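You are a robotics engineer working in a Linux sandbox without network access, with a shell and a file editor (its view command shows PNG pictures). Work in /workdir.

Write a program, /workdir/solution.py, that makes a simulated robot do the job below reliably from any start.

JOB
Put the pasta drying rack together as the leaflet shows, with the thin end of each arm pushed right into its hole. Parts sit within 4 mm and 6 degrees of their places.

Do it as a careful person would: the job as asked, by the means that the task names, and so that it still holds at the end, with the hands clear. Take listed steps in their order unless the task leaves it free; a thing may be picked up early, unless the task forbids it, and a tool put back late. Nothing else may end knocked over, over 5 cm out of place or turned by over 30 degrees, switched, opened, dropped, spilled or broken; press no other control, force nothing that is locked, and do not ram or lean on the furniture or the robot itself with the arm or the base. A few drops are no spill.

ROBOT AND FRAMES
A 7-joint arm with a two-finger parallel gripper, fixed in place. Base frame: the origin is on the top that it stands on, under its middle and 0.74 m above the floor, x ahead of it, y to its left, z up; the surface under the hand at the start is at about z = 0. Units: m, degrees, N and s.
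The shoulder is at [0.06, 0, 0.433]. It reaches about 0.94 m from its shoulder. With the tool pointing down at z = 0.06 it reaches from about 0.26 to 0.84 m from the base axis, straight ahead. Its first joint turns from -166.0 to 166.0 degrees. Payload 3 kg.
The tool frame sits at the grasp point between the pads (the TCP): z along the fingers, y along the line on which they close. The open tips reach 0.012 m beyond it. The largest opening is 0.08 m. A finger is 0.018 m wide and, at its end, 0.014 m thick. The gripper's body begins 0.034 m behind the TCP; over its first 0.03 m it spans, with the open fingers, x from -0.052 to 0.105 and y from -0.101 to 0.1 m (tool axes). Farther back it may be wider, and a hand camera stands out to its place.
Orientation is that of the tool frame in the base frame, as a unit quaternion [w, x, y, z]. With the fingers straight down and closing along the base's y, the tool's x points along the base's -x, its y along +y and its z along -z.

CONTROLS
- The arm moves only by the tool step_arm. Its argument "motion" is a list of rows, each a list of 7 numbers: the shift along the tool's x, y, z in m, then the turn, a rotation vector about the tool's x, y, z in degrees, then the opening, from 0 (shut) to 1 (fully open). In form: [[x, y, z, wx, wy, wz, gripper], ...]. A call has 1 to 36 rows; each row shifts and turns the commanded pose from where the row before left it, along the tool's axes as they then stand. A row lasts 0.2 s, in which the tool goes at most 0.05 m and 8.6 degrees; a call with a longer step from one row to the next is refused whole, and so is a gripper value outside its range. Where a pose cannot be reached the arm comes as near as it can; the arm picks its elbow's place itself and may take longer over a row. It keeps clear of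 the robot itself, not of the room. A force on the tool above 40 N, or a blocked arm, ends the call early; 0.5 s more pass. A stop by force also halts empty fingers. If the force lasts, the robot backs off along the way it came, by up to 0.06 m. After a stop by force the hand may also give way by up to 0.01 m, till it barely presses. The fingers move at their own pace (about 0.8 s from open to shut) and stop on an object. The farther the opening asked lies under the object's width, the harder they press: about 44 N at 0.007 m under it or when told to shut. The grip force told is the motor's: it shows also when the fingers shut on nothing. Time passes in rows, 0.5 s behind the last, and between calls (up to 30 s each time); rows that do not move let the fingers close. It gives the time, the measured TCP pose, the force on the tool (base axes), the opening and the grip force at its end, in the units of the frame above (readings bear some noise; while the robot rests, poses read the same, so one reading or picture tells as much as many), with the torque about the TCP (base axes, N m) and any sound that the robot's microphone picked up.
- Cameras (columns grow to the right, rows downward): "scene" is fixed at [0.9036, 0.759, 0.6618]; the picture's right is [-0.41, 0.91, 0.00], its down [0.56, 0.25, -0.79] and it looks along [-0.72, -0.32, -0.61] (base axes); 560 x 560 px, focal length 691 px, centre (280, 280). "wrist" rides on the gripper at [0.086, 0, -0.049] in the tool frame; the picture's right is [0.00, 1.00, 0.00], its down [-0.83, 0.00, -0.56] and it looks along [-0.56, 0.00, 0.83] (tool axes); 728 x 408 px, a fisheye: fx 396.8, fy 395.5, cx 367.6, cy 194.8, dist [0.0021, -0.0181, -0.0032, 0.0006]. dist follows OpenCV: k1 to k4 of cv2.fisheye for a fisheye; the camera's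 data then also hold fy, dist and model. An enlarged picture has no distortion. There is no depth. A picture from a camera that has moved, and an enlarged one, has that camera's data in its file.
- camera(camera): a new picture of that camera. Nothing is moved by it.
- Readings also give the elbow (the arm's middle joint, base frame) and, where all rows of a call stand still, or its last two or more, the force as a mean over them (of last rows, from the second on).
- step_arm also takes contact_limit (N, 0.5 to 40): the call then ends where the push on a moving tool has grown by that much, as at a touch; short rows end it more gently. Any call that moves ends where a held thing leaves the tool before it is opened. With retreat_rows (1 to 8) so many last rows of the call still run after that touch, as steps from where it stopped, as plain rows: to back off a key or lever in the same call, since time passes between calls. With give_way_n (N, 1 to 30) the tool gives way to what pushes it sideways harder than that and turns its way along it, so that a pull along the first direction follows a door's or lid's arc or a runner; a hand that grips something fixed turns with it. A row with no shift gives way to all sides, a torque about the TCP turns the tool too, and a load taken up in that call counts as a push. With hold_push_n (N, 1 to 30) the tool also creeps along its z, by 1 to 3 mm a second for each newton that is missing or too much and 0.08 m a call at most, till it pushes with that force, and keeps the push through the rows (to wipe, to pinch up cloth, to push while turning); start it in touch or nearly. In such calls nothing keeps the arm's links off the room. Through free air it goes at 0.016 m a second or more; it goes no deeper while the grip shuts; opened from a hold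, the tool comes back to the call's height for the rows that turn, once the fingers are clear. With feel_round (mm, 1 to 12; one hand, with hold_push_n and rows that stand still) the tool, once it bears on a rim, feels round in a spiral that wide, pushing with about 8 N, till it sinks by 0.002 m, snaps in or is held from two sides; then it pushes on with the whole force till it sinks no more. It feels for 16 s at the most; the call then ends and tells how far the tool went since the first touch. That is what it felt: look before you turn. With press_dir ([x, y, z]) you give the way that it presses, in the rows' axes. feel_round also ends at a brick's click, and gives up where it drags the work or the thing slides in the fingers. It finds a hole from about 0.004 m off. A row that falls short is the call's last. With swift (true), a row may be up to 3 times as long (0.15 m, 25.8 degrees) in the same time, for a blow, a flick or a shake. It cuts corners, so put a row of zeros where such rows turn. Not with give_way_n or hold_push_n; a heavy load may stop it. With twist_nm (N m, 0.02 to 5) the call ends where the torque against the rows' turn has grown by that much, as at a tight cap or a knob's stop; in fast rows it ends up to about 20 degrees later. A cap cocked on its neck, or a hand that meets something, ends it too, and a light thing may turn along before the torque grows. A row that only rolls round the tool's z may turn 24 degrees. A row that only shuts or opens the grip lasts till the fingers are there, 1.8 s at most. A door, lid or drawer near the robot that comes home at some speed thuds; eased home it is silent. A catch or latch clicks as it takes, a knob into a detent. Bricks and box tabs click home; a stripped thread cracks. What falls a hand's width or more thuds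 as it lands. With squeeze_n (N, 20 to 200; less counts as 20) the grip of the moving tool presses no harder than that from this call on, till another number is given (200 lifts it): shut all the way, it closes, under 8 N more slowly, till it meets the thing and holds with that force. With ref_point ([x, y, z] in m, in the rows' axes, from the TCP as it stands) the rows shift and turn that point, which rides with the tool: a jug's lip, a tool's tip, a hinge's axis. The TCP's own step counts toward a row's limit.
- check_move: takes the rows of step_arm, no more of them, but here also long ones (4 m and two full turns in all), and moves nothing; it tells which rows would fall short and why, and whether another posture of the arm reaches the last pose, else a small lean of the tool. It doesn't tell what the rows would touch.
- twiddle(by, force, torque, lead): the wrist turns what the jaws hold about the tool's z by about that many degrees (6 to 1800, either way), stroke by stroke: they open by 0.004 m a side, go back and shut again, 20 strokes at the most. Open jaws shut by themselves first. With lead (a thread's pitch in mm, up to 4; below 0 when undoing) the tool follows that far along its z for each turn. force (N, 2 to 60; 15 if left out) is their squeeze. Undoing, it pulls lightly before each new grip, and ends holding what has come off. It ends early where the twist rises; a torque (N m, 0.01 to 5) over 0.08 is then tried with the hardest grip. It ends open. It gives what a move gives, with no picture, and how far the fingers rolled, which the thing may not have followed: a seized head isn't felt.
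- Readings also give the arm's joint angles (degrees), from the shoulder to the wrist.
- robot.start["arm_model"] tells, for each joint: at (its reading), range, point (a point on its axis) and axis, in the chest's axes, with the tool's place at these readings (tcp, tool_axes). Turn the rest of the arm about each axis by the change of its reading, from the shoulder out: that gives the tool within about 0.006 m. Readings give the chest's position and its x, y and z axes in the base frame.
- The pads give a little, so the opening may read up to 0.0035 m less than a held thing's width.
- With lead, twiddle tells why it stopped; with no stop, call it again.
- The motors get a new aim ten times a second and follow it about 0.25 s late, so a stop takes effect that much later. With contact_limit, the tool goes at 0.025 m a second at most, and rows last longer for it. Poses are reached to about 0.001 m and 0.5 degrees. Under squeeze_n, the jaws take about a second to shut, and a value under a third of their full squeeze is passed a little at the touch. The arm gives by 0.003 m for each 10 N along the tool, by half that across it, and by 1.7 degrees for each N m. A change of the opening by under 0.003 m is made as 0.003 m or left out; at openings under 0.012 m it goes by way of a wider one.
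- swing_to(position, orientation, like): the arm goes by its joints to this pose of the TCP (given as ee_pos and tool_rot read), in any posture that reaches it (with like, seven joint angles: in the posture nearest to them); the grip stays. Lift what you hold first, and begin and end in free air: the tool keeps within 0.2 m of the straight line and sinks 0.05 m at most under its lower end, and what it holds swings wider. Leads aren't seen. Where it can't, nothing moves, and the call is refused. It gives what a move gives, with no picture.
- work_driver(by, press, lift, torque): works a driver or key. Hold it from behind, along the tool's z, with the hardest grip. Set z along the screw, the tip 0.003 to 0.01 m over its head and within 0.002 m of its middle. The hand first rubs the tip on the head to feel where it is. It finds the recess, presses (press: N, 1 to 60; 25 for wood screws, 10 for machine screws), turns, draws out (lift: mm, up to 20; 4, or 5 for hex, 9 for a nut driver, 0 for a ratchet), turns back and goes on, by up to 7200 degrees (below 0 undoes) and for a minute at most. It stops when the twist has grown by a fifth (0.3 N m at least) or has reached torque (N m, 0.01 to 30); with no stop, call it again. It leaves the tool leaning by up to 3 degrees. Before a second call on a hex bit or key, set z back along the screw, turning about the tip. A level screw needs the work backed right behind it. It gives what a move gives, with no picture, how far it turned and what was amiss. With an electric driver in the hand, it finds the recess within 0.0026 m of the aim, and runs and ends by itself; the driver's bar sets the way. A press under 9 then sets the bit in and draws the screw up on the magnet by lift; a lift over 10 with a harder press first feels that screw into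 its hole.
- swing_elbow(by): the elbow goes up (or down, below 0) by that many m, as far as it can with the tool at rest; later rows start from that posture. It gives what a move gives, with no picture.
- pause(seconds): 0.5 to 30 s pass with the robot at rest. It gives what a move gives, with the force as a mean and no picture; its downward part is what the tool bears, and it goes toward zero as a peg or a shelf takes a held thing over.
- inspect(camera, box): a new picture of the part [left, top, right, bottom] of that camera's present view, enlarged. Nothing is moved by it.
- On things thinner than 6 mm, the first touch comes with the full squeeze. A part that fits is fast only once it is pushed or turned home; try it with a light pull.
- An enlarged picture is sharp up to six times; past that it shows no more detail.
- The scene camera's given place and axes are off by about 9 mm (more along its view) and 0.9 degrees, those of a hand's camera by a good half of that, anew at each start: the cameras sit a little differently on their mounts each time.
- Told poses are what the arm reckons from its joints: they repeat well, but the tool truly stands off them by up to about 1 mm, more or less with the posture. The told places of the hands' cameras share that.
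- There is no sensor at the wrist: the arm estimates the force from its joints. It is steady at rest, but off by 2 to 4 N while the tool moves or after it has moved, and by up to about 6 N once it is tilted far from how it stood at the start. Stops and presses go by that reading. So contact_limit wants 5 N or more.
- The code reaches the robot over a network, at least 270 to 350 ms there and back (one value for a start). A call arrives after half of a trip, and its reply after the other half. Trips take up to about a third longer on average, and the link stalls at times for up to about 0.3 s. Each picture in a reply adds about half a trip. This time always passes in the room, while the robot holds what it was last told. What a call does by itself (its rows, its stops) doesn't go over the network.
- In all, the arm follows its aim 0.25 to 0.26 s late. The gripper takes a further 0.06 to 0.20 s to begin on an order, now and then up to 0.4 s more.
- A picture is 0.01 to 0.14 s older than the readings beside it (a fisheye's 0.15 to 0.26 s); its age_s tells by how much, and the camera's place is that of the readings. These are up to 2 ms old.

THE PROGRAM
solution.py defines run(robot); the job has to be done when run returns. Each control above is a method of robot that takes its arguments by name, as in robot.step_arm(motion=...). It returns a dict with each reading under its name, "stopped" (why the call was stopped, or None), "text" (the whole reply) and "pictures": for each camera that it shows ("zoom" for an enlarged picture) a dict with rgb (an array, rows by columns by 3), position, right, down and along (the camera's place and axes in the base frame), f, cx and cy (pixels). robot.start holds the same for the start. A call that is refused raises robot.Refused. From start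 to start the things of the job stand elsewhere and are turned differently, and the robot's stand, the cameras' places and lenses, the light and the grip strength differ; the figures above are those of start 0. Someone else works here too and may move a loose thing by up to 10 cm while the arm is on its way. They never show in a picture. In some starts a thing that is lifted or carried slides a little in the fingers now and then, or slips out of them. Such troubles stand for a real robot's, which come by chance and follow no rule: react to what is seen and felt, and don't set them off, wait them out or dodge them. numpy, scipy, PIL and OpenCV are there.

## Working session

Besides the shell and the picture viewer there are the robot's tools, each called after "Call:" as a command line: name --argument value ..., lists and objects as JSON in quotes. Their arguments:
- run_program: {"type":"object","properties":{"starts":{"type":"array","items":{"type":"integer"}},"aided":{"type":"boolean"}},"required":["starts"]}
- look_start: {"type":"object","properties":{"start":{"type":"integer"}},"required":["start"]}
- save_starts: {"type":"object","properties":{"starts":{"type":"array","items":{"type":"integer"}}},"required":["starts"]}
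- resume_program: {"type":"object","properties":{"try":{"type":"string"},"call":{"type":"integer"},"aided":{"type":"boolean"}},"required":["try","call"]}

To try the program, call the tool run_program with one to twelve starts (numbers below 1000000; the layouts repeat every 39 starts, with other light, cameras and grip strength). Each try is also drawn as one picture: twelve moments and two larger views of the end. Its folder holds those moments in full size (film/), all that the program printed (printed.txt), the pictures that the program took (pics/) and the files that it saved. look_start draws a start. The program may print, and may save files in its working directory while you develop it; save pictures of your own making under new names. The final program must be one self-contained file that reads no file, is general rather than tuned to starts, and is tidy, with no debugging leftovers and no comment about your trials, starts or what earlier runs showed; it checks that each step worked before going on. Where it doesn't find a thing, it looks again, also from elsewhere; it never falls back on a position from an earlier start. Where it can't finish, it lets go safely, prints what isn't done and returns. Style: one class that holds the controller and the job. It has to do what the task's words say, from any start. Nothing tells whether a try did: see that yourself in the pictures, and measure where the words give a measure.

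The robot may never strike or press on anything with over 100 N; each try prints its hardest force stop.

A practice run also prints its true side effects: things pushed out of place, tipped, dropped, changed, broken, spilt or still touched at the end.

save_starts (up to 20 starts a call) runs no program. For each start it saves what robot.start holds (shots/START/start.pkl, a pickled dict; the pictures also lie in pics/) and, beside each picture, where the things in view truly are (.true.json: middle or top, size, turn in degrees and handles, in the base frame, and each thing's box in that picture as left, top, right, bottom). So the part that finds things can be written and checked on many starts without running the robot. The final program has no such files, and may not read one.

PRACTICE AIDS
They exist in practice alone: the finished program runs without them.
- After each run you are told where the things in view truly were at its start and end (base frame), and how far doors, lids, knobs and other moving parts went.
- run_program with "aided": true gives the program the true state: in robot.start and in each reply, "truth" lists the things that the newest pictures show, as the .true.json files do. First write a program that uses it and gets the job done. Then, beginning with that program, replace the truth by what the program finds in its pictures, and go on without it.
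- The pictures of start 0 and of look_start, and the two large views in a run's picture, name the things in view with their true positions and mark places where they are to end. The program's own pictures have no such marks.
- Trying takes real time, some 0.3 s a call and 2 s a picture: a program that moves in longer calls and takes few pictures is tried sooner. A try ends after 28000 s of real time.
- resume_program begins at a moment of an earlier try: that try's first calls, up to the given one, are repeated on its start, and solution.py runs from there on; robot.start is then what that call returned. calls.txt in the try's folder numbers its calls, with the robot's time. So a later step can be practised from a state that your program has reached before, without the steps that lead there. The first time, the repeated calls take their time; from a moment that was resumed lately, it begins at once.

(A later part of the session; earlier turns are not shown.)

View /tmp/e235.png

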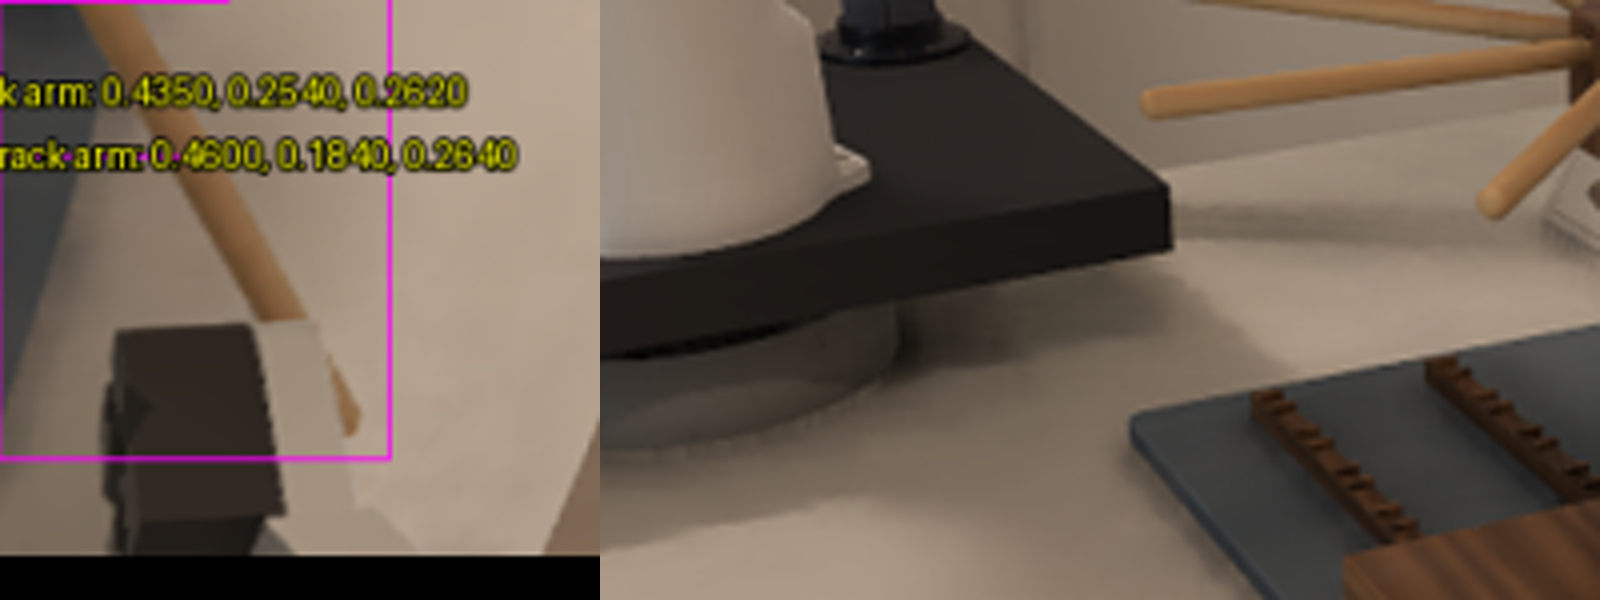

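View /tmp/m235.png

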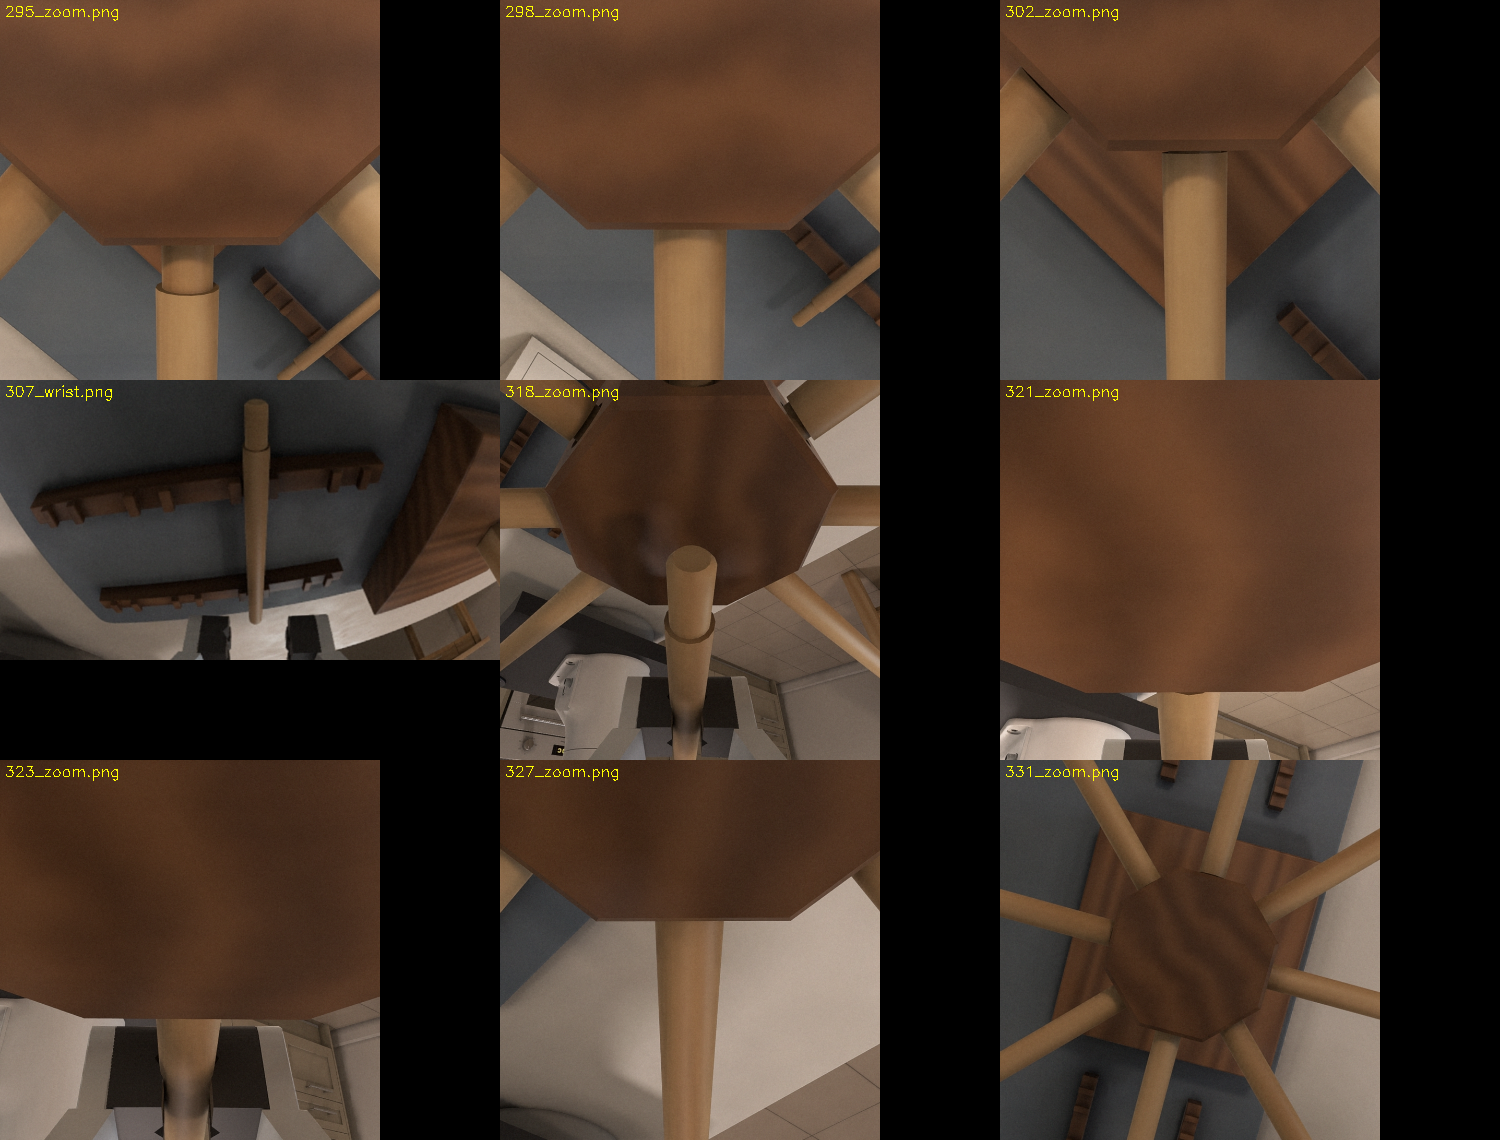

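View /tmp/m240.png

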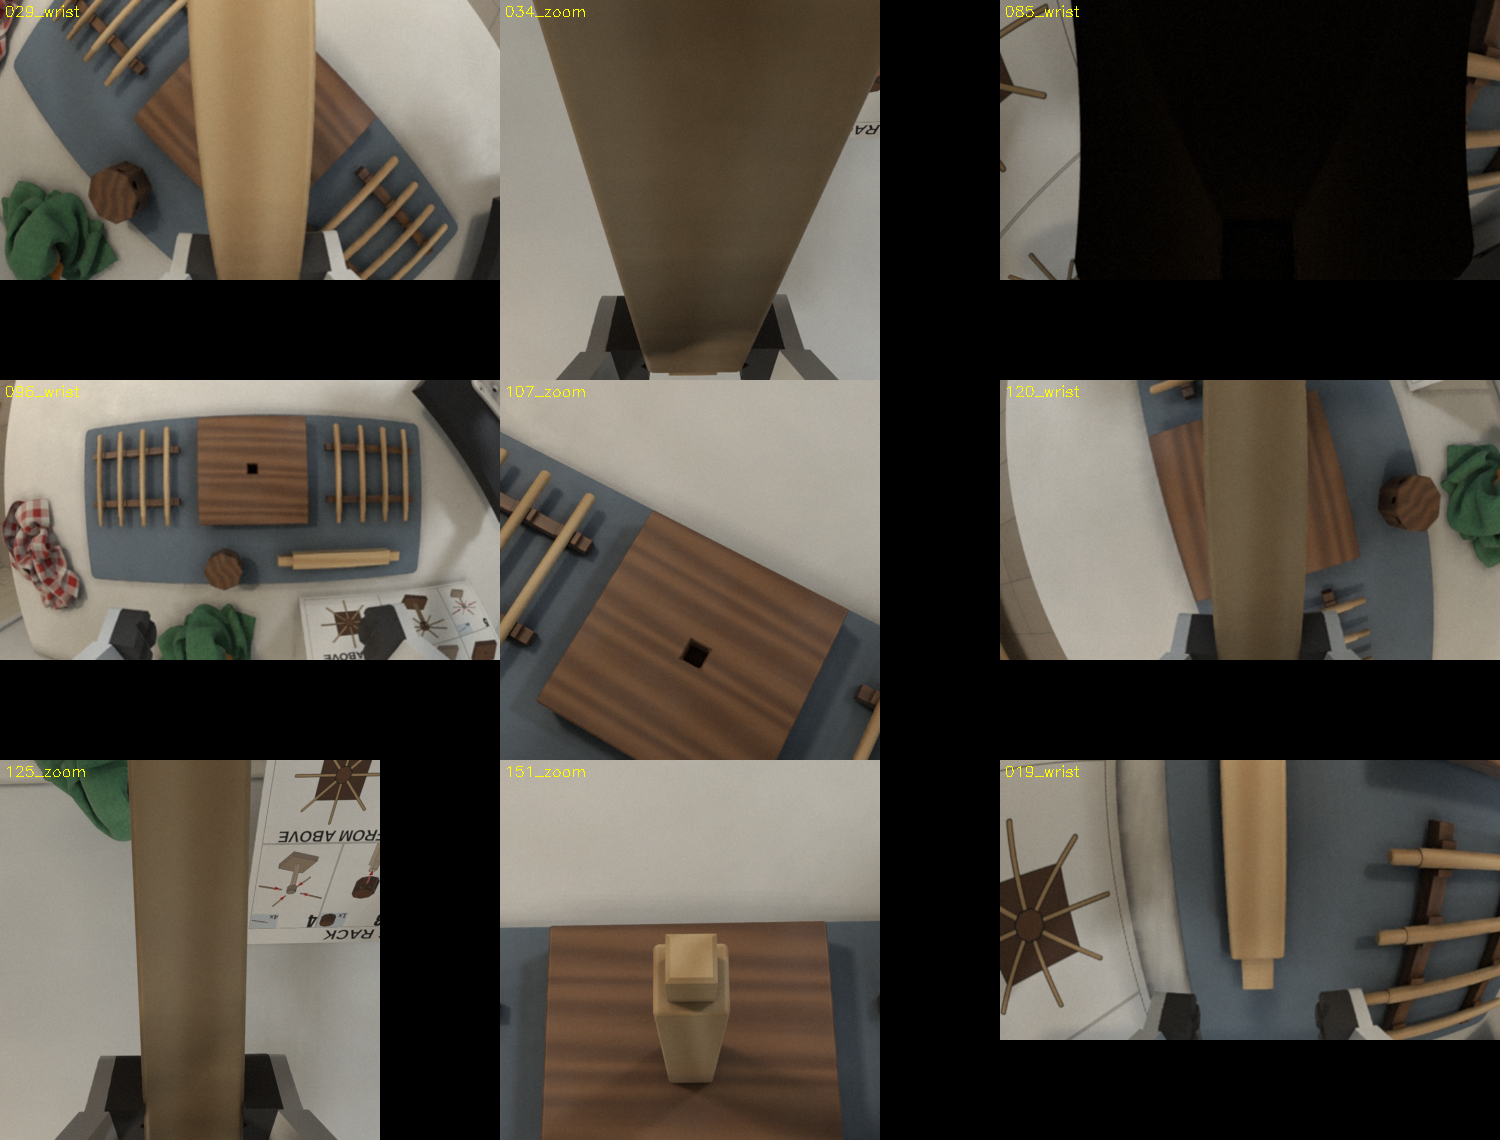

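```bash
cd /workdir && python - <<'E'
import cv2,numpy as np
a=[cv2.resize(cv2.imread(f'runs/063_start240/film/{n}.png')[0:260,120:420],None,fx=2.4,fy=2.4,interpolation=cv2.INTER_CUBIC) for n in ('01_36s','02_60s','03_94s','05_176s')]
cv2.imwrite('/tmp/f240.png',np.vstack([np.hstack(a[:2]),np.hstack(a[2:])]))
E
cat src/f_hands.py; ls dev; cat dev/mk.sh
```

```text
    # ---- Picking up and laying down ----

    @staticmethod
    def grips(kind, any_way=False):
        """Ways to take a part, as (tool's pose above it, tool's pose on it, cost) in the part's frame.

        The wrist camera faces the end that goes in. With any_way, an arm may be taken
        as it can only be laid elsewhere.
        """
        if kind == 'head':
            holds = [(turn(Z, 45 * k) @ shift(Z * (HEAD_HEIGHT - 0.016)) @ turn(X, 180), pitch, 0, abs(pitch) / 15)
                     for k in range(8) for pitch in (0, 12, -12, 24, -24)]
        elif kind == 'post':
            holds = [(axes(-end * back * Z, end * Z, -X) @ turn(X, roll), pitch, short,
                      abs(roll) / 10 + abs(back - 0.021) * 30 + abs(pitch - 24) / 20 + short * 50)
                     for end, back, roll, pitch, short in itertools.product(
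                         (1, -1), (0.021, 0.006, 0.036), (0, 4, -4, 8, -8), (24, 14), (0.003, 0.006))]
        elif any_way:
            holds = [(axes(-back * Z, end * Z, -X) @ turn(X, roll), pitch, shallow(pitch),
                      abs(roll) / 20 + abs(back - 0.085) * 10 + abs(pitch - 10) / 40)
                     for end, back, roll, pitch in itertools.product(
                         (1, -1), (0.085, 0.066, 0.106, 0.024, 0.156), (0, 12, -12, 24, -24), (10, -8, 28, 44, 60))]
        else:
            holds = [(axes(-back * Z, Z, -X) @ turn(X, roll), pitch, short,
                      abs(roll) / 25 + (0.066 - back) * 40 + abs(pitch - 18) / 30 + short * 100)
                     for back, roll, pitch in itertools.product((0.066, 0.045), (0, 10, -10, 20, -20), (18, 4, 30, -10))
                     for short in (0.003, 0.006, shallow(pitch))]
        rise = 0.07 if kind == 'head' else 0.055
        return [(frame @ shift(-rise * Z) @ turn(Y, pitch) @ shift(-short * Z),
                 frame @ turn(Y, pitch) @ shift(-short * Z), cost) for frame, pitch, short, cost in holds]

    def move_part(self, kind, old, new):
        """Notes that a loose part lies at another place; None stands for the hand."""
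        if kind == 'arm':
            self.loose_arms = [arm for arm in self.loose_arms if arm is not old] + [new] * (new is not None)
        elif new is None:
            del self.parts[kind]
        else:
            self.parts[kind] = new

    def look_closely(self, kind, place, in_hole):
        """Where a part lies that the hand hovers over. An arm may have rolled, or lie the other way round."""
        pictures, boxes, guesses = [self.picture()], self.others(place), [place]
        lying_arm = kind == 'arm' and not in_hole
        if lying_arm:
            guesses += [place @ shift(0, side * 0.005 * k, 0) for k in range(1, 6) for side in (1, -1)]
            guesses += self.guesses(kind, pictures[0], axes(middle_of(kind, place), place[:3, 2], Z))[::2]
        elif in_hole:
            guesses += [place @ swivel(yaw) for yaw in (2, -2, 4, -4)]
        elif kind == 'post':
            guesses += [place @ shift(0, side * 0.005, 0) for side in (1, -1)]
        else:
            guesses += [shift(offset) @ place for offset in 0.005 * GRID[1:]]
        seen, support = self.fit_lying(kind, guesses, pictures, 0.004, boxes)
        if lying_arm and support > 0.4:
            ways = seen, seen @ shift(-ARM_LENGTH * Z) @ turn(X, 180)
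            guesses = [way @ shift(0.005 * k * Z) for k in sorted(range(-5, 6), key=abs) for way in ways]
            seen, support = self.fit_lying(kind, guesses, pictures, 0.003, boxes)
        if support < 0.5:
            self.not_seen.append(middle_of(kind, place))
            raise RuntimeError(f"The {kind} isn't where it was.")
        self.move_part(kind, place, seen)
        return seen

    def take_hold(self, kind, place, grips, in_hole=False):
        """Grips a loose part, unless a close look shows that it lies otherwise. Returns whether it could get there."""
        def failures(tool):
            return sum(np.abs((tool - failed) * [1, 1, 1, 8]).max() < 0.1 for failed in self.failed_grips)

        costs = [cost + 4 * failures(place @ on) for _, on, cost in grips]
        for opening in (OPENINGS[kind], WIDTHS[kind] + 0.006):
            number = self.go([[place @ above, place @ on] for above, on, _ in grips], costs,
                             opening=opening, travel=opening)
            if number is not None:
                break
        else:
            return False
        above, on, _ = grips[number]
        seen = self.look_closely(kind, place, in_hole)
        distance, angle = gap(seen @ on, place @ on)
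        if distance > 0.005 or angle > 6:
            return True
        self.failed_grips.append(seen @ on)
        self.glide(seen @ above)
        self.touch(seen @ on)
        if gap(self.tool, seen @ on)[0] > 0.003:
            self.glide(seen @ above)
            raise RuntimeError(f'Something is in the way to the {kind}.')
        self.set_opening(0)
        if not -0.004 < self.width - WIDTHS[kind] < 0.002:
            self.set_opening(opening)
            self.glide(seen @ above)
            raise RuntimeError(f"The {kind} isn't between the fingers as it should be.")
        self.failed_grips.pop()
        self.move_part(kind, seen, None)
        self.held = kind, self.squared(kind, np.linalg.inv(self.tool) @ seen)
        self.source, self.way_out = self.tool @ self.held[1], seen @ above
        self.misfits = self.shoves = 0
        return True

    def pick(self, kind, place, grips):
        """Goes to a loose part and picks it up. Returns whether it could get there."""
        reached = self.take_hold(kind, place, grips)
        if self.held:
            lifted = shift(0.008 * Z) @ self.aim
            self.run_rows([lifted] + between(lifted, self.way_out, 0.015, 4))
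        return reached

    def pushes(self, kind, place):
        """Ways to push a part, as (the fingertips' poses, the part's pose afterwards).

        It is pushed from one side, or on one end and a little aside, which draws that end off what it lies along.
        """
        frame = axes(middle_of(kind, place), Z, place[:3, 0 if kind == 'head' else 2]) @ turn(Y, 90)
        ways = [(way, WIDTHS[kind] / 2, 0.04, 0) for way in (90, 270)]
        ways += [(way, LENGTHS[kind] / 2, far, side * veer) for way, side, (far, veer) in itertools.product(
            (0, 180), (1, -1), ((0.05, 0.028), (0.03, 0.022)))]
        for way, half, far, veer in ways:
            push, aside = frame @ turn(Z, way), 0.007 * np.sign(veer)
            tips = [(-0.025, 0, 0.055), (-0.025, 0, 0), (-0.012, 0, 0), (far / 2 - 0.012, veer / 2, 0),
                    (far - 0.012, veer, 0), (far - 0.012, veer, 0.055)]
            motion = shift(far, veer / 2, 0) @ turn(Z, -np.degrees(veer / 2 / half))
            yield ([push @ shift(-half, aside, 0) @ shift(tip) for tip in tips],
                   push @ motion @ np.linalg.inv(push) @ place)

    def shove(self, kind, place):
        """Pushes a part with the shut fingertips to where it can be gripped. Returns whether there is a way."""
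        self.move_part(kind, place, None)
        grips, load, options = self.grips(kind, any_way=True), np.array(LOADS[kind]), []
        for rank, (tips, after) in enumerate(self.pushes(kind, place)):
            free = self.room(apply(after, load[:, :3]).T[None], 0.002, self.obstacles()) > 0
            ways = self.choose([[after @ above, after @ on] for above, on, _ in grips] if free else [],
                               [cost for *_, cost in grips], WIDTHS[kind] + 0.006)
            for (*_, cost), yaw, pitch in itertools.product(ways[:1], range(0, 360, 90), (0, 25, -25, 45, 60)):
                hand = turn(Z, yaw) @ turn(X, 180) @ turn(Y, pitch) @ shift(-(shallow(pitch) + 0.0015) * Z)
                options.append((np.array(tips) @ hand, cost + (rank > 1) + abs(pitch) / 40 + self.random.random()))
        number = self.go([stroke for stroke, _ in options], [cost for _, cost in options], opening=0, travel=0)
        self.move_part(kind, None, place)
        if number is None:
            return False
        _, start, near, _, end, _ = options[number][0]
        if self.touch(start):
            self.run_rows(between(start, near, 0.004, 1) + between(near, end, 0.004, 1) + [end], contact_limit=8)
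        self.glide(shift(0.055 * Z) @ self.aim)
        self.stale, self.shoves = True, self.shoves + 1
        return True

    @staticmethod
    def squared(kind, grip):
        """A part's pose in the tool frame once the pads have centred it and turned it flat."""
        middle, along = grip[:3, 3] * [1, 0, 1], grip[:3, 2] * [1, 0, 1]
        if kind == 'head':
            return axes(middle, X, along)
        return axes(middle, -Z, along * np.sign(along[0]) if kind == 'post' else along)

    def measure_load(self, picture):
        """Notes how the held part now sits in the fingers. Returns whether that could be seen."""
        (kind, grip), hand = self.held, self.hand_in(picture)
        pivot = {'arm': (0.005, 0.0007, 0.003, 0.4, 5, 0), 'post': (0.003, 0.002, 0, 1, 3, 0.3),
                 'head': (0.003, 0.001, 0.002, 0.4, 3, 0.5)}[kind]
        swings = [turn(Y, angle) for angle in sorted(range(-36, 37, 4), key=abs)]
        slides = [np.eye(4)] + [shift(size * way) for size in (0.004, -0.004, 0.009, -0.009) for way in (X, Z)]
        for slips in (slides[:1], swings + slides, slides, swings):
            seen, support = self.best_fit(kind, [hand @ slip @ grip for slip in slips], [dict(picture, load=None)],
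                                          0.002, pivot)
            if support > 0.85:
                break
            grip = np.linalg.inv(hand) @ seen if len(slips) > 1 else grip
        if support < 0.55:
            return False
        for _ in range(3 if kind == 'arm' else 1):
            seen = self.fit([(kind, seen, pivot)], [dict(picture, load=None)], 0.0006)[0][0]
        self.held = picture['load'] = kind, np.linalg.inv(hand) @ seen
        return True

    def check_load(self, picture):
        if not self.measure_load(picture):
            raise RuntimeError(f"It isn't clear how the {self.held[0]} sits in the fingers.")

    def carrying(self, place):
        """The tool's pose that brings the held part to that place."""
        return place @ np.linalg.inv(self.held[1])

    def let_go(self, away):
        """Opens the fingers and draws them back to that pose."""
        kind, self.held = self.held[0], None
        self.set_opening(OPENINGS[kind])
        self.glide(away, 0.015)

    def free_spots(self):
        """Places on the bare table from which an arm can go into the rack however full that is, with their costs.

        A place costs more the more of the others it takes up.
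        """
        def line(arm):
            return apply(np.linalg.inv(self.board) @ arm, np.linspace(0 * Z, -ARM_LENGTH * Z, 9))[:, :2]

        def crowds(arm, lines):
            return cdist(np.reshape(lines, (-1, 2)), line(arm)).reshape(-1, 9 * 9).min(1) < 0.044

        bare = cv2.erode(self.bare, np.ones((5, 5))) > 0.5
        taken, spots = [line(arm) for arm in self.loose_arms], []
        for x, y, way in itertools.product(np.arange(-8, 9) * 0.045, np.arange(4) * 0.045 - 0.34, range(0, 360, 45)):
            spot = self.board @ shift(x, y, ARM_RADIUS) @ turn(Z, way) @ axes(X * ARM_LENGTH / 2, Z, X)
            column, row = np.round(line(spot) / 0.01 + 50).astype(int).T
            if row.min() > 13 and bare[row, column].all() and not crowds(spot, taken).any():
                spots.append(spot)
        grips = [grip for grip in self.grips('arm') if grip[1][1, 1] ** 2 > 0.999 and grip[1][0, 3] > 0.007][:4]
        hole_costs = np.array(list(self.hole_costs(grips).values()))
        usable = []
        for spot, (numbers, costs, barred) in zip(spots, self.ways_to_take(spots, grips)):
            costs = (costs + hole_costs[:, numbers])[:, ~barred.any(1)].min(1, initial=RELAY_COST)
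            if costs.min() < RELAY_COST:
                usable.append((spot, costs.mean()))
        usable = sorted(usable, key=lambda option: option[1])[:40]
        lines = [line(spot) for spot, _ in usable]
        return [(spot, cost + 6 * crowds(spot, lines).mean()) for spot, cost in usable]

    def set_aside(self):
        """Lays the held part down: an arm on the bare table, anything else where it came from."""
        kind = self.held[0]
        spots = self.free_spots() if kind not in ('post', 'head') and 'head' in self.fixed else []
        options = [(spot @ turn(Z, roll), cost + abs(roll) / 12) for spot, cost in spots for roll in (0, 12, -12)]
        options.append((self.source, 2 * RELAY_COST))
        strokes = [[shift(rise * Z) @ self.carrying(spot) for rise in (0.05, 0.008)] for spot, _ in options]
        number = None if kind == 'hanging arm' else self.go(
            strokes, [cost for _, cost in options], opening=OPENINGS[kind], least=-0.001)
        if number is None:
            self.shed(spots)
            return
        self.measure_load(self.picture())
        spot = options[number][0]
        self.glide(shift(0.02 * Z) @ self.carrying(spot))
        self.touch(shift(-0.001 * Z) @ self.carrying(spot))
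        self.glide(shift((0.0015 + 0.008 * abs(self.aim[2, 1])) * Z) @ self.aim)
        self.let_go(shift(0.05 * Z) @ self.carrying(spot))
        level = (spot[:3, 0], Z) if kind == 'head' else (Z, spot[:3, 2])
        self.move_part(kind, None, axes(spot[:3, 3], *level))

    def shed(self, spots):
        """Lowers an arm aslant, however it hangs in the fingers, till the table has turned it flat, and lets go."""
        high, low, flat = (axes(height * X - 0.02 * Z, Z, -X) @ turn(Y, pitch)
                           for height, pitch in ((0.19, -35), (0.06, -35), (0.012, 5)))
        way = [high] + between(high, low, 0.0047, 2) + between(low, flat, 0.005, 2)
        number = self.go([spot @ way[::4] for spot, _ in spots], [cost for _, cost in spots], opening=OPENINGS['arm'])
        if number is None:
            raise RuntimeError(f'There is no room to lay the {self.held[0]} down.')
        spot = spots[number][0]
        self.run_rows(spot @ way, contact_limit=10)
        self.let_go(spot @ (low if self.aim[2, 3] < 0.06 else high))
        self.stale = True
base.py
cal9.py
drop.py
e1.py
e10.py
e11.py
e12.py
e2.py
e3.py
e4.py
e5.py
e6.py
e7.py
e8.py
e9.py
f1.py
f2.py
f3.py
full.py
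g1.py
g2.py
g3.py
ghost.py
hook.py
kin.py
mast.py
mk.sh
probe.py
shove.py
stock.py
vis.py
x.py
cd /workdir; cat src/*.py dev/x.py dev/$1.py > solution.py
```

View /tmp/f240.png

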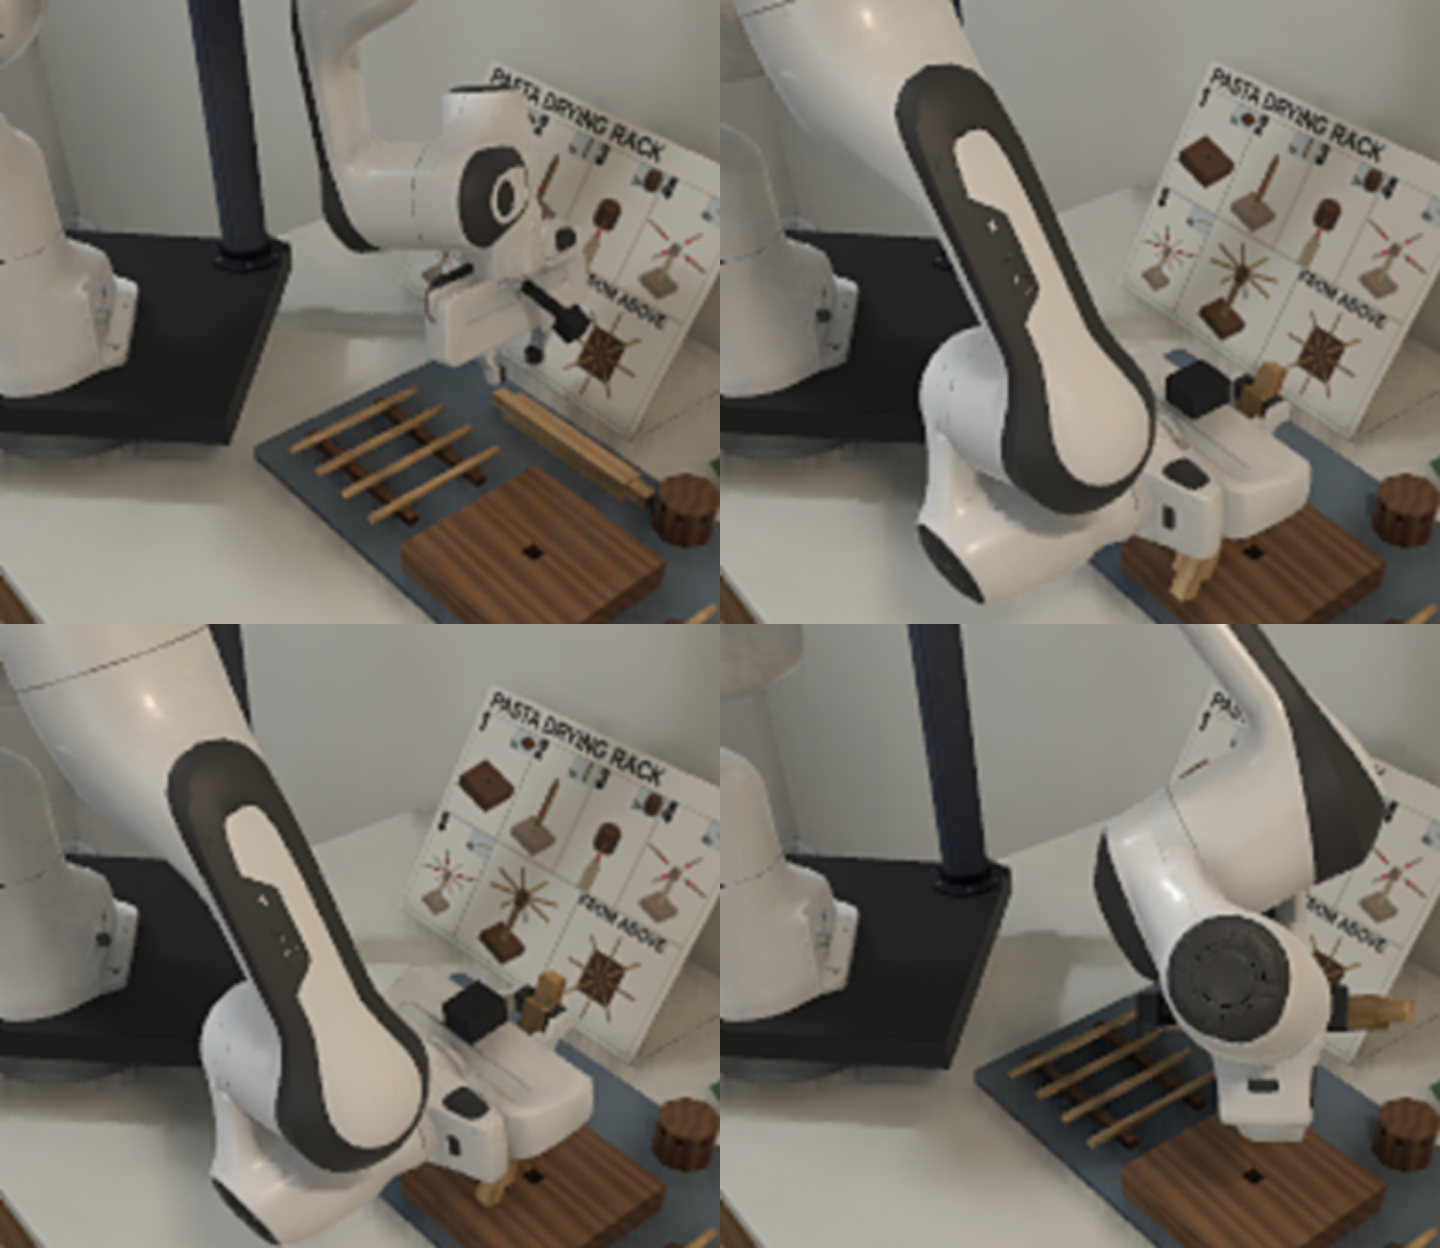

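```bash
cd /workdir && cat dev/x.py; echo ------; cat dev/full.py; echo ------; cat src/c_vision.py
```

```text
import pickle, time, traceback, io
np.set_printoptions(precision=2,suppress=True,linewidth=160)
inv=np.linalg.inv
def six(a,b):
    d=inv(a)@b; return np.r_[d[:3,3]*1e3,Rotation.from_matrix(d[:3,:3]).as_rotvec(degrees=True)]
class Wrap:
    def __init__(s,r,base=0): s.r=r; s.n=base; s.start=r.start; s.Refused=r.Refused; s.refused=[]; s.truth=[]
    def __getattr__(s,k):
        f=getattr(s.r,k)
        def g(**a):
            s.n+=1
            try: r=f(**a); s.truth.append((s.n,k,[(t['name'],t['centre'],t.get('yaw')) for t in r.get('truth',[]) if t['name'].startswith('rack')])) if isinstance(r,dict) and r.get('truth') else 0; return r
            except s.Refused as e: s.n-=1; s.refused.append((s.n,str(e)[:300])); raise
        return g
class Dev(RackBuilder):
    def __init__(s,robot,state=None):
        s.log=[]; s.states={}; s.t=0; s.lines=[]
        if state is None: super().__init__(Wrap(robot)); s.first=robot.start['arm_model'],robot.start['chest position']
        else:
            s.__dict__.update(state); s.robot=Wrap(robot,state['ncall']); s.log=[]; s.states={}; s.lines=[]
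            s.__dict__.setdefault('off_cloth',None); s.__dict__.setdefault('shoves',0); s.__dict__.setdefault('reviewed',0); s.setbacks=RuntimeError,robot.Refused
            if 'seating' not in state: s.seating={h:(o,0) for h,o in s.standing_out.items()}; s.straightened=0
    def say(s,*a): s.lines.append('[%d %.0fs p%d] '%(s.robot.n,s.t,len(s.log))+' '.join(str(x) for x in a))
    def keep(s,p,mounted=True):
        p=super().keep(p,mounted); q={k:v for k,v in p.items() if k not in('smooth','rgb')}; q['jpg']=cv2.imencode('.png',p['rgb'])[1]; q['call']=s.robot.n; q['mount']=getattr(s,'mount',np.eye(4)); s.log.append(q); return p
    def read(s,r):
        s.t=r['time']; snd=[l for l in r.get('text','').splitlines() if 'sound' in l or 'hear' in l]
        if r.get('stopped') or snd: s.say('   stop',(r.get('stopped') or '')[:70],'z %.1f'%(r['ee_pos'][2]*1e3),'F',r['ft_force'],'w',r['grip_width'],snd or '')
        return super().read(r)
    def best_fit(s,kind,guesses,pictures,reach,spread,boxes=()):
        r=super().best_fit(kind,guesses,pictures,reach,spread,boxes)
        import sys; who=sys._getframe(1).f_code.co_name
        if who=='fit_lying': who=sys._getframe(2).f_code.co_name
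        if r[0] is None or who=='measure_head' and reach>0.001: s.second=False; return r
        if who=='measure_head' and not s.second: s.second=True; return r
        if r[1]>0.45 and who!='spot' or who not in('spot','measure_arm'): s.log[-1].setdefault('fits',[]).append((kind,r[0],r[1]))
        if who not in('spot','measure_arm'): s.say('   fit',who,kind,'%.2f'%r[1],six(guesses[0],r[0]).round(1))
        return r
    def measure_arm(s,p,h):
        r=super().measure_arm(p,h)
        if r[1]>0.4 or h in s.filled: s.say('   arm',h,'out %.1f yaw %.1f sup %.2f twist %.1f'%(r[0][0]*1e3,r[0][1],r[1],s.twist()))
        return r
    def shoulder_gap(s,p,h):
        import sys
        r=super().shoulder_gap(p,h)
        if sys._getframe(1).f_code.co_name!='measure_arm': s.say('   gap',h,'%.1f'%(r*1e3))
        return r
    def pin_depth(s,h):
        r=super().pin_depth(h); s.say('   depth %.1f'%(r*1e3),'tip vs rest',(inv(s.seat(h))@s.tool@s.held[1])[:3,3].round(4)*1e3); return r
    def schedule(s,*a):
        r=super().schedule(*a); s.say('   plan',*['%s>%d%s'%(apply(inv(s.board),middle_of('arm',x))[:2].round(2),h,'*'*int(b)) for x,h,b in r]); return r
    def snapshot(s):
        s.ncall=s.robot.n; s.states[s.ncall]=pickle.dumps({k:v for k,v in s.__dict__.items() if k not in('robot','log','states','lines','setbacks')})
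    def advance(s):
        s.snapshot()
        try: return super().advance()
        except RuntimeError as e: s.say('SETBACK',e); print('[%d]'%s.robot.n,end=' '); raise
    def save(s):
        s.snapshot(); pickle.dump(s.robot.truth,open('truth.pkl','wb')); pickle.dump(s.log,open('log.pkl','wb')); pickle.dump(s.states,open('states.pkl','wb')); open('trace.txt','w').write('\n'.join(s.lines+['REFUSED %s %s'%r for r in s.robot.refused])+'\n')
def traced(name):
    def f(s,*a,**k):
        s.say(name,*[x for x in a if isinstance(x,(str,int))]); t=time.process_time()
        r=getattr(RackBuilder,name)(s,*a,**k)
        if name=='take_stock': s.say('   stock',list(s.parts),len(s.loose_arms),'fixed',s.fixed,s.filled,'mount',six(np.eye(4),s.mount).round(1))
        if name=='take_hold': s.say('   held',r,s.width,s.held and six(np.eye(4),s.held[1]).round(0),apply(inv(s.board),middle_of(a[0],a[1])).round(3))
        if name=='feel_end': s.say('   grip',six(np.eye(4),s.held[1]).round(1))
        if name=='enter': s.say('   entered',r)
        return r
    setattr(Dev,name,f)
for n in 'take_stock take_hold set_aside mount_post mount_head mount_arm push_home push_again shove shed check_rack give_up press_on enter feel_end'.split():
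    if hasattr(RackBuilder,n): traced(n)
def resume(robot,run,call):
    import glob
    return Dev(robot,pickle.loads(pickle.load(open(glob.glob('/workdir/runs/%s/states.pkl'%run)[0],'rb'))[call]))
def drive(b,f=None):
    try: (f or b.build)()
    except Exception: print(traceback.format_exc()[-1200:])
    finally: b.save(); print("refused",[n for n,_ in b.robot.refused],"calls",b.robot.n,'time',b.t,'cpu %.0f'%time.process_time())
def tr(b,label=''):
    r=b.robot.camera(camera='scene'); b.scene=r['pictures']['scene']; T=r['truth']
    f=[t for t in T if t['name']=='rack foot'][0]; c=np.array(f['centre']); out=[]
    for t in T:
        if t['name'] in('rack head','rack arm') and t['centre'][2]>0.1:
            v=np.array(t['centre'])-c; out.append('%s r%.1f@%.0f z%.0f %s'%(t['name'][5],np.hypot(*v[:2])*1e3,heading(v),t['centre'][2]*1e3,t['foot_top_z'] if 'arm' in t['name'] else t['yaw']))
    print(label,*out)
def szoom(b,P,size):
    c=b.scene; v=np.array(P)-c['position']; z=v@c['along']; u=v@c['right']/z*c['f']+c['cx']+14; w=v@c['down']/z*c['f']+c['cy']; h=size/2/z*c['f']
    u=np.clip(u,h,560-h); w=np.clip(w,h,560-h); b.keep(b.robot.inspect(camera='scene',box=[float(x) for x in(u-h,w-h,u+h,w+h)])['pictures']['zoom'])
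_rr=RackBuilder.run_rows
def run_rows(s,poses,**o):
    r=_rr(s,poses,**o)
    if getattr(Dev,'VERB',0): s.say('      rows',len(poses),r,'err',six(poses[-1],s.tool).round(1))
    return r
Dev.run_rows=run_rows
_sw=RackBuilder.swing
def swing(s,p):
    n=len(s.robot.refused); q=s.joints.copy(); r=_sw(s,p)
    if len(s.robot.refused)>n: s.say('   refusedswing',np.degrees(q).round(),np.degrees(p).round(),s.tool[:3,3].round(3),s.forward(p[None])[0][0][:3,3].round(3))
    if getattr(Dev,'VERB',0): s.say('      swing',r,'err',six(s.aim,s.tool).round(1))
    return r
Dev.swing=swing
------
def run(robot): drive(Dev(robot))
------

    # ---- Pictures ----

    @staticmethod
    def camera_pose(picture):
        return pose(np.column_stack([picture[key] for key in ('right', 'down', 'along')]), picture['position'])

    def keep(self, picture, mounted=True):
        """Adds the camera's pose, the hand's state and a smoothed copy to a picture.

        The wrist camera's pose is derived from the tool's, so that what is seen agrees with what is commanded.
        """
        frame = self.tool @ self.wrist if mounted else self.camera_pose(picture)
        smooth = cv2.GaussianBlur(picture['rgb'].astype(np.float32), (0, 0), 0.8)
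        return dict(picture, frame=frame, smooth=smooth, width=self.width, load=self.held, mounted=mounted)

    def picture(self):
        return self.keep(self.robot.camera(camera='wrist')['pictures']['wrist'])

    def zoom(self, points, border=0.008):
        """An enlarged wrist picture of the part of the view that shows these points."""
        seen = apply(np.linalg.inv(self.tool @ self.wrist @ self.mount), points)
        pixels = self.project(self.lens, seen)
        size = np.array(self.lens['rgb'].shape[1::-1])
        reach = np.ptp(np.clip(pixels, 0, size), axis=0).max() / 2 + border * self.lens['f'] / seen[:, 2].mean()
        reach = np.clip(reach, 40, size[1] / 2)
        middle = np.clip((pixels.min(0) + pixels.max(0)) / 2, reach, size - reach)
        box = np.r_[middle - reach, middle + reach].round().astype(int).tolist()
        return self.keep(self.robot.inspect(camera='wrist', box=box)['pictures']['zoom'])

    def eye(self, picture):
        """Where the camera truly stood."""
        return picture['frame'] @ self.mount if picture['mounted'] else picture['frame']

    def hand_in(self, picture):
        return picture['frame'] @ np.linalg.inv(self.wrist)

    @staticmethod
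    def project(picture, points):
        """Pixels of points given in the camera's frame."""
        flat = points[..., :2] / np.maximum(points[..., 2:], 1e-4)
        if 'dist' in picture:
            radius = np.linalg.norm(flat, axis=-1, keepdims=True) + 1e-9
            angle = np.arctan(radius)
            flat = flat * angle * np.polyval([*picture['dist'][::-1], 1], angle ** 2) / radius
        return flat * [picture['f'], picture.get('fy', picture['f'])] + [picture['cx'] - 0.5, picture['cy'] - 0.5]

    def in_sight(self, picture, points, boxes=()):
        """Which points lie in the picture with neither the hand nor one of the boxes before them."""
        eye = self.eye(picture)
        seen = apply(np.linalg.inv(eye), points)
        pixels = self.project(picture, seen)
        clear = (seen[:, 2] > 0.015) & ((pixels > 3) & (pixels < np.array(picture['rgb'].shape[1::-1]) - 4)).all(1)
        boxes = list(boxes)
        if picture['mounted']:
            for side, (y, z, half) in itertools.product((-1, 1), FINGER_BOXES):
                frame = self.hand_in(picture) @ shift(0, side * (picture['width'] / 2 + y), z)
                boxes.append((frame, half, 0.0015))
            if picture['load']:
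                kind, grip = picture['load']
                boxes += self.boxes([(kind, self.hand_in(picture) @ grip)], 0.001)
        for frame, half, padding in boxes:
            back = np.linalg.inv(frame)
            origin = apply(back, eye[:3, 3])
            rays = apply(back, points) - origin + 1e-12
            hits = (np.array([-1, 1])[:, None, None] * (np.array(half) + padding) - origin) / rays
            enter, leave = hits.min(0).max(1), hits.max(0).min(1)
            clear &= (enter > leave) | (enter > 1) | (leave < 0)
        return clear

    # ---- Measuring parts by their outlines ----

    def outline(self, picture, kind, place, fine=True):
        """Points along a part's outline in its own frame, their normals in the picture, and which are on its rim."""
        view = np.linalg.inv(self.eye(picture)) @ place
        near = fine and np.linalg.norm(view[:3, 3]) < picture['f'] / 4000
        pieces = [apply(view, corners) for corners in SHAPES[kind] + FACES.get(kind, []) * int(near)]
        solids = set(range(len(SHAPES[kind])))
        flats = [np.float32(piece[:, :2] / np.maximum(piece[:, 2:], 0.002)) for piece in pieces]
        hulls = [cv2.convexHull(flat, returnPoints=False).ravel() for flat in flats]
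        points, normals, rims = [], [], []
        for k, (piece, hull) in enumerate(zip(pieces, hulls)):
            first, along = piece[hull], piece[np.roll(hull, -1)] - piece[hull]
            lengths = np.linalg.norm(self.project(picture, first + along) - self.project(picture, first), axis=1)
            ends = np.r_[0, np.cumsum(np.minimum(lengths, 3000) + 1e-6)]
            side, share = np.divmod(np.interp(np.arange(2, ends[-1], 5), ends, np.arange(len(ends))), 1)
            side = side.astype(int)
            on = first[side] + share[:, None] * along[side]
            tangent = unit(self.project(picture, on + 1e-4 * unit(along[side])) - self.project(picture, on))
            outer = np.ones(len(on), bool)
            for other in solids - {k} if k in solids else ():
                ring = flats[other][hulls[other]]
                out = unit((np.roll(ring, -1, 0) - ring)[:, ::-1] * [1, -1])
                outer &= (((on[:, :2] / on[:, 2:])[:, None] - ring) * out).sum(2).max(1) > 2 / picture['f']
            points.append(on[outer])
            normals.append(tangent[outer, ::-1] * [1, -1])
            rims += [k in solids] * outer.sum()
        return apply(np.linalg.inv(view), np.vstack(points)), np.vstack(normals), np.array(rims, bool)

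    @staticmethod
    def edges(picture, pixels, normals, reach, on_table):
        """How far along each normal the best edge lies, in pixels, and whether there is one.

        On the pale table an arm's shadow stands out more than the arm, so there the hue counts most.
        """
        steps = np.arange(-reach - 1.5, reach + 1.6, 0.5)
        profile = 0
        for aside in (-1.5, 0, 1.5):
            spots = np.float32(pixels[:, None] + steps[:, None] * normals[:, None]
                               + aside * normals[:, None, ::-1] * [1, -1])
            profile += cv2.remap(picture['smooth'], spots[..., 0], spots[..., 1], cv2.INTER_CUBIC,
                                 borderMode=cv2.BORDER_REPLICATE) / 3
        warmth = profile[..., 0] - profile[..., 2]
        warmth *= WARMTH_WEIGHT / (profile[..., 0] + profile[..., 2] + 30) if on_table else 1.4
        profile = np.dstack([profile, warmth])
        strength, steps = np.linalg.norm(profile[:, 2:] - profile[:, :-2], axis=2), steps[1:-1]
        left, here, right = strength[:, :-2], strength[:, 1:-1], strength[:, 2:]
        score = here * ((here >= left) & (here > right)) * np.exp(-0.5 * (steps[1:-1] / reach) ** 2)
        best = np.arange(len(pixels)), score.argmax(1)
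        bend = np.minimum(left[best] - 2 * here[best] + right[best], -1e-6)
        return steps[1:-1][best[1]] + 0.25 * (left[best] - right[best]) / bend, score[best] > 4

    def fit(self, things, pictures, reach, boxes=(), calibrate=False):
        """Lays the outlines of things on the edges in the pictures.

        Each thing is (kind, guessed pose, spread), the spread being how far the guess may be
        off along and about its own axes (m, degrees). With calibrate, the wrist camera's seat
        is fitted too. Returns for each thing its pose, its support (the share of its outline
        that lies on edges) and how many points of that outline are in sight.
        """
        spreads = np.array([spread for _, _, spread in things] + [MOUNT_SPREAD], float)
        spreads[:, 3:] = np.radians(spreads[:, 3:])
        spreads = spreads.ravel() * np.repeat([1] * len(things) + [calibrate], 6)
        moves, mount, fine = np.zeros((len(things) + 1, 6)), self.mount, reach < 0.001
        for reach in [*np.geomspace(reach, 0.0006, 2 + int(np.log2(reach / 0.0004))), 0.0004, 0.0004]:
            rows, misses, support = [], [], np.zeros((len(things), 2))
            for (k, (kind, guess, _)), picture in itertools.product(enumerate(things), pictures):
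                place = guess @ nudge(moves[k])
                points, normals, on_rim = self.outline(picture, kind, place, fine)
                shown = self.in_sight(picture, apply(place, points), boxes)
                if shown.sum() < 5:
                    continue
                view = np.linalg.inv(self.eye(picture)) @ place
                points, normals, seen = points[shown], normals[shown], apply(view, points[shown])
                pixels = self.project(picture, seen)
                window = max(2.0, reach * picture['f'] / np.median(np.linalg.norm(seen, axis=1)))
                miss, found = self.edges(picture, pixels, normals, window, kind == 'arm' and guess[2, 3] < BOARD_TOP)
                support[k] += np.exp(-(2 * miss[found] / window) ** 2).sum(), on_rim[shown].sum()
                slope = np.column_stack([((self.project(picture, seen + 1e-6 * way) - pixels) * normals).sum(1) / 1e-6
                                         for way in np.eye(3)])
                own = slope @ view[:3, :3]
                row = np.zeros((len(miss), len(moves), 6))
                row[:, k] = np.c_[own, np.cross(points, own)]
                row[:, -1] = -np.c_[slope, np.cross(seen, slope)] * picture['mounted']
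                rows.append(row[found].reshape(-1, len(spreads)) * spreads / (window / 4))
                misses.append(miss[found] / (window / 4))
            if not rows:
                break
            rows, misses = np.vstack(rows), np.concatenate(misses)
            so_far, step = moves.ravel() / np.maximum(spreads, 1e-12), np.zeros(len(spreads))
            for softness in (4, 2, 1, 1, 1, 1):
                weighted = rows.T * 0.15 / (1 + ((rows @ step - misses) / softness) ** 2)
                step = np.linalg.solve(weighted @ rows + np.eye(len(step)), weighted @ misses - so_far)
            moves += (step * spreads).reshape(-1, 6)
            self.mount = mount @ nudge(moves[-1])
        return [(guess @ nudge(move), hits / max(count, 30), max(count, 30))
                for (_, guess, _), move, (hits, count) in zip(things, moves, support)]
```

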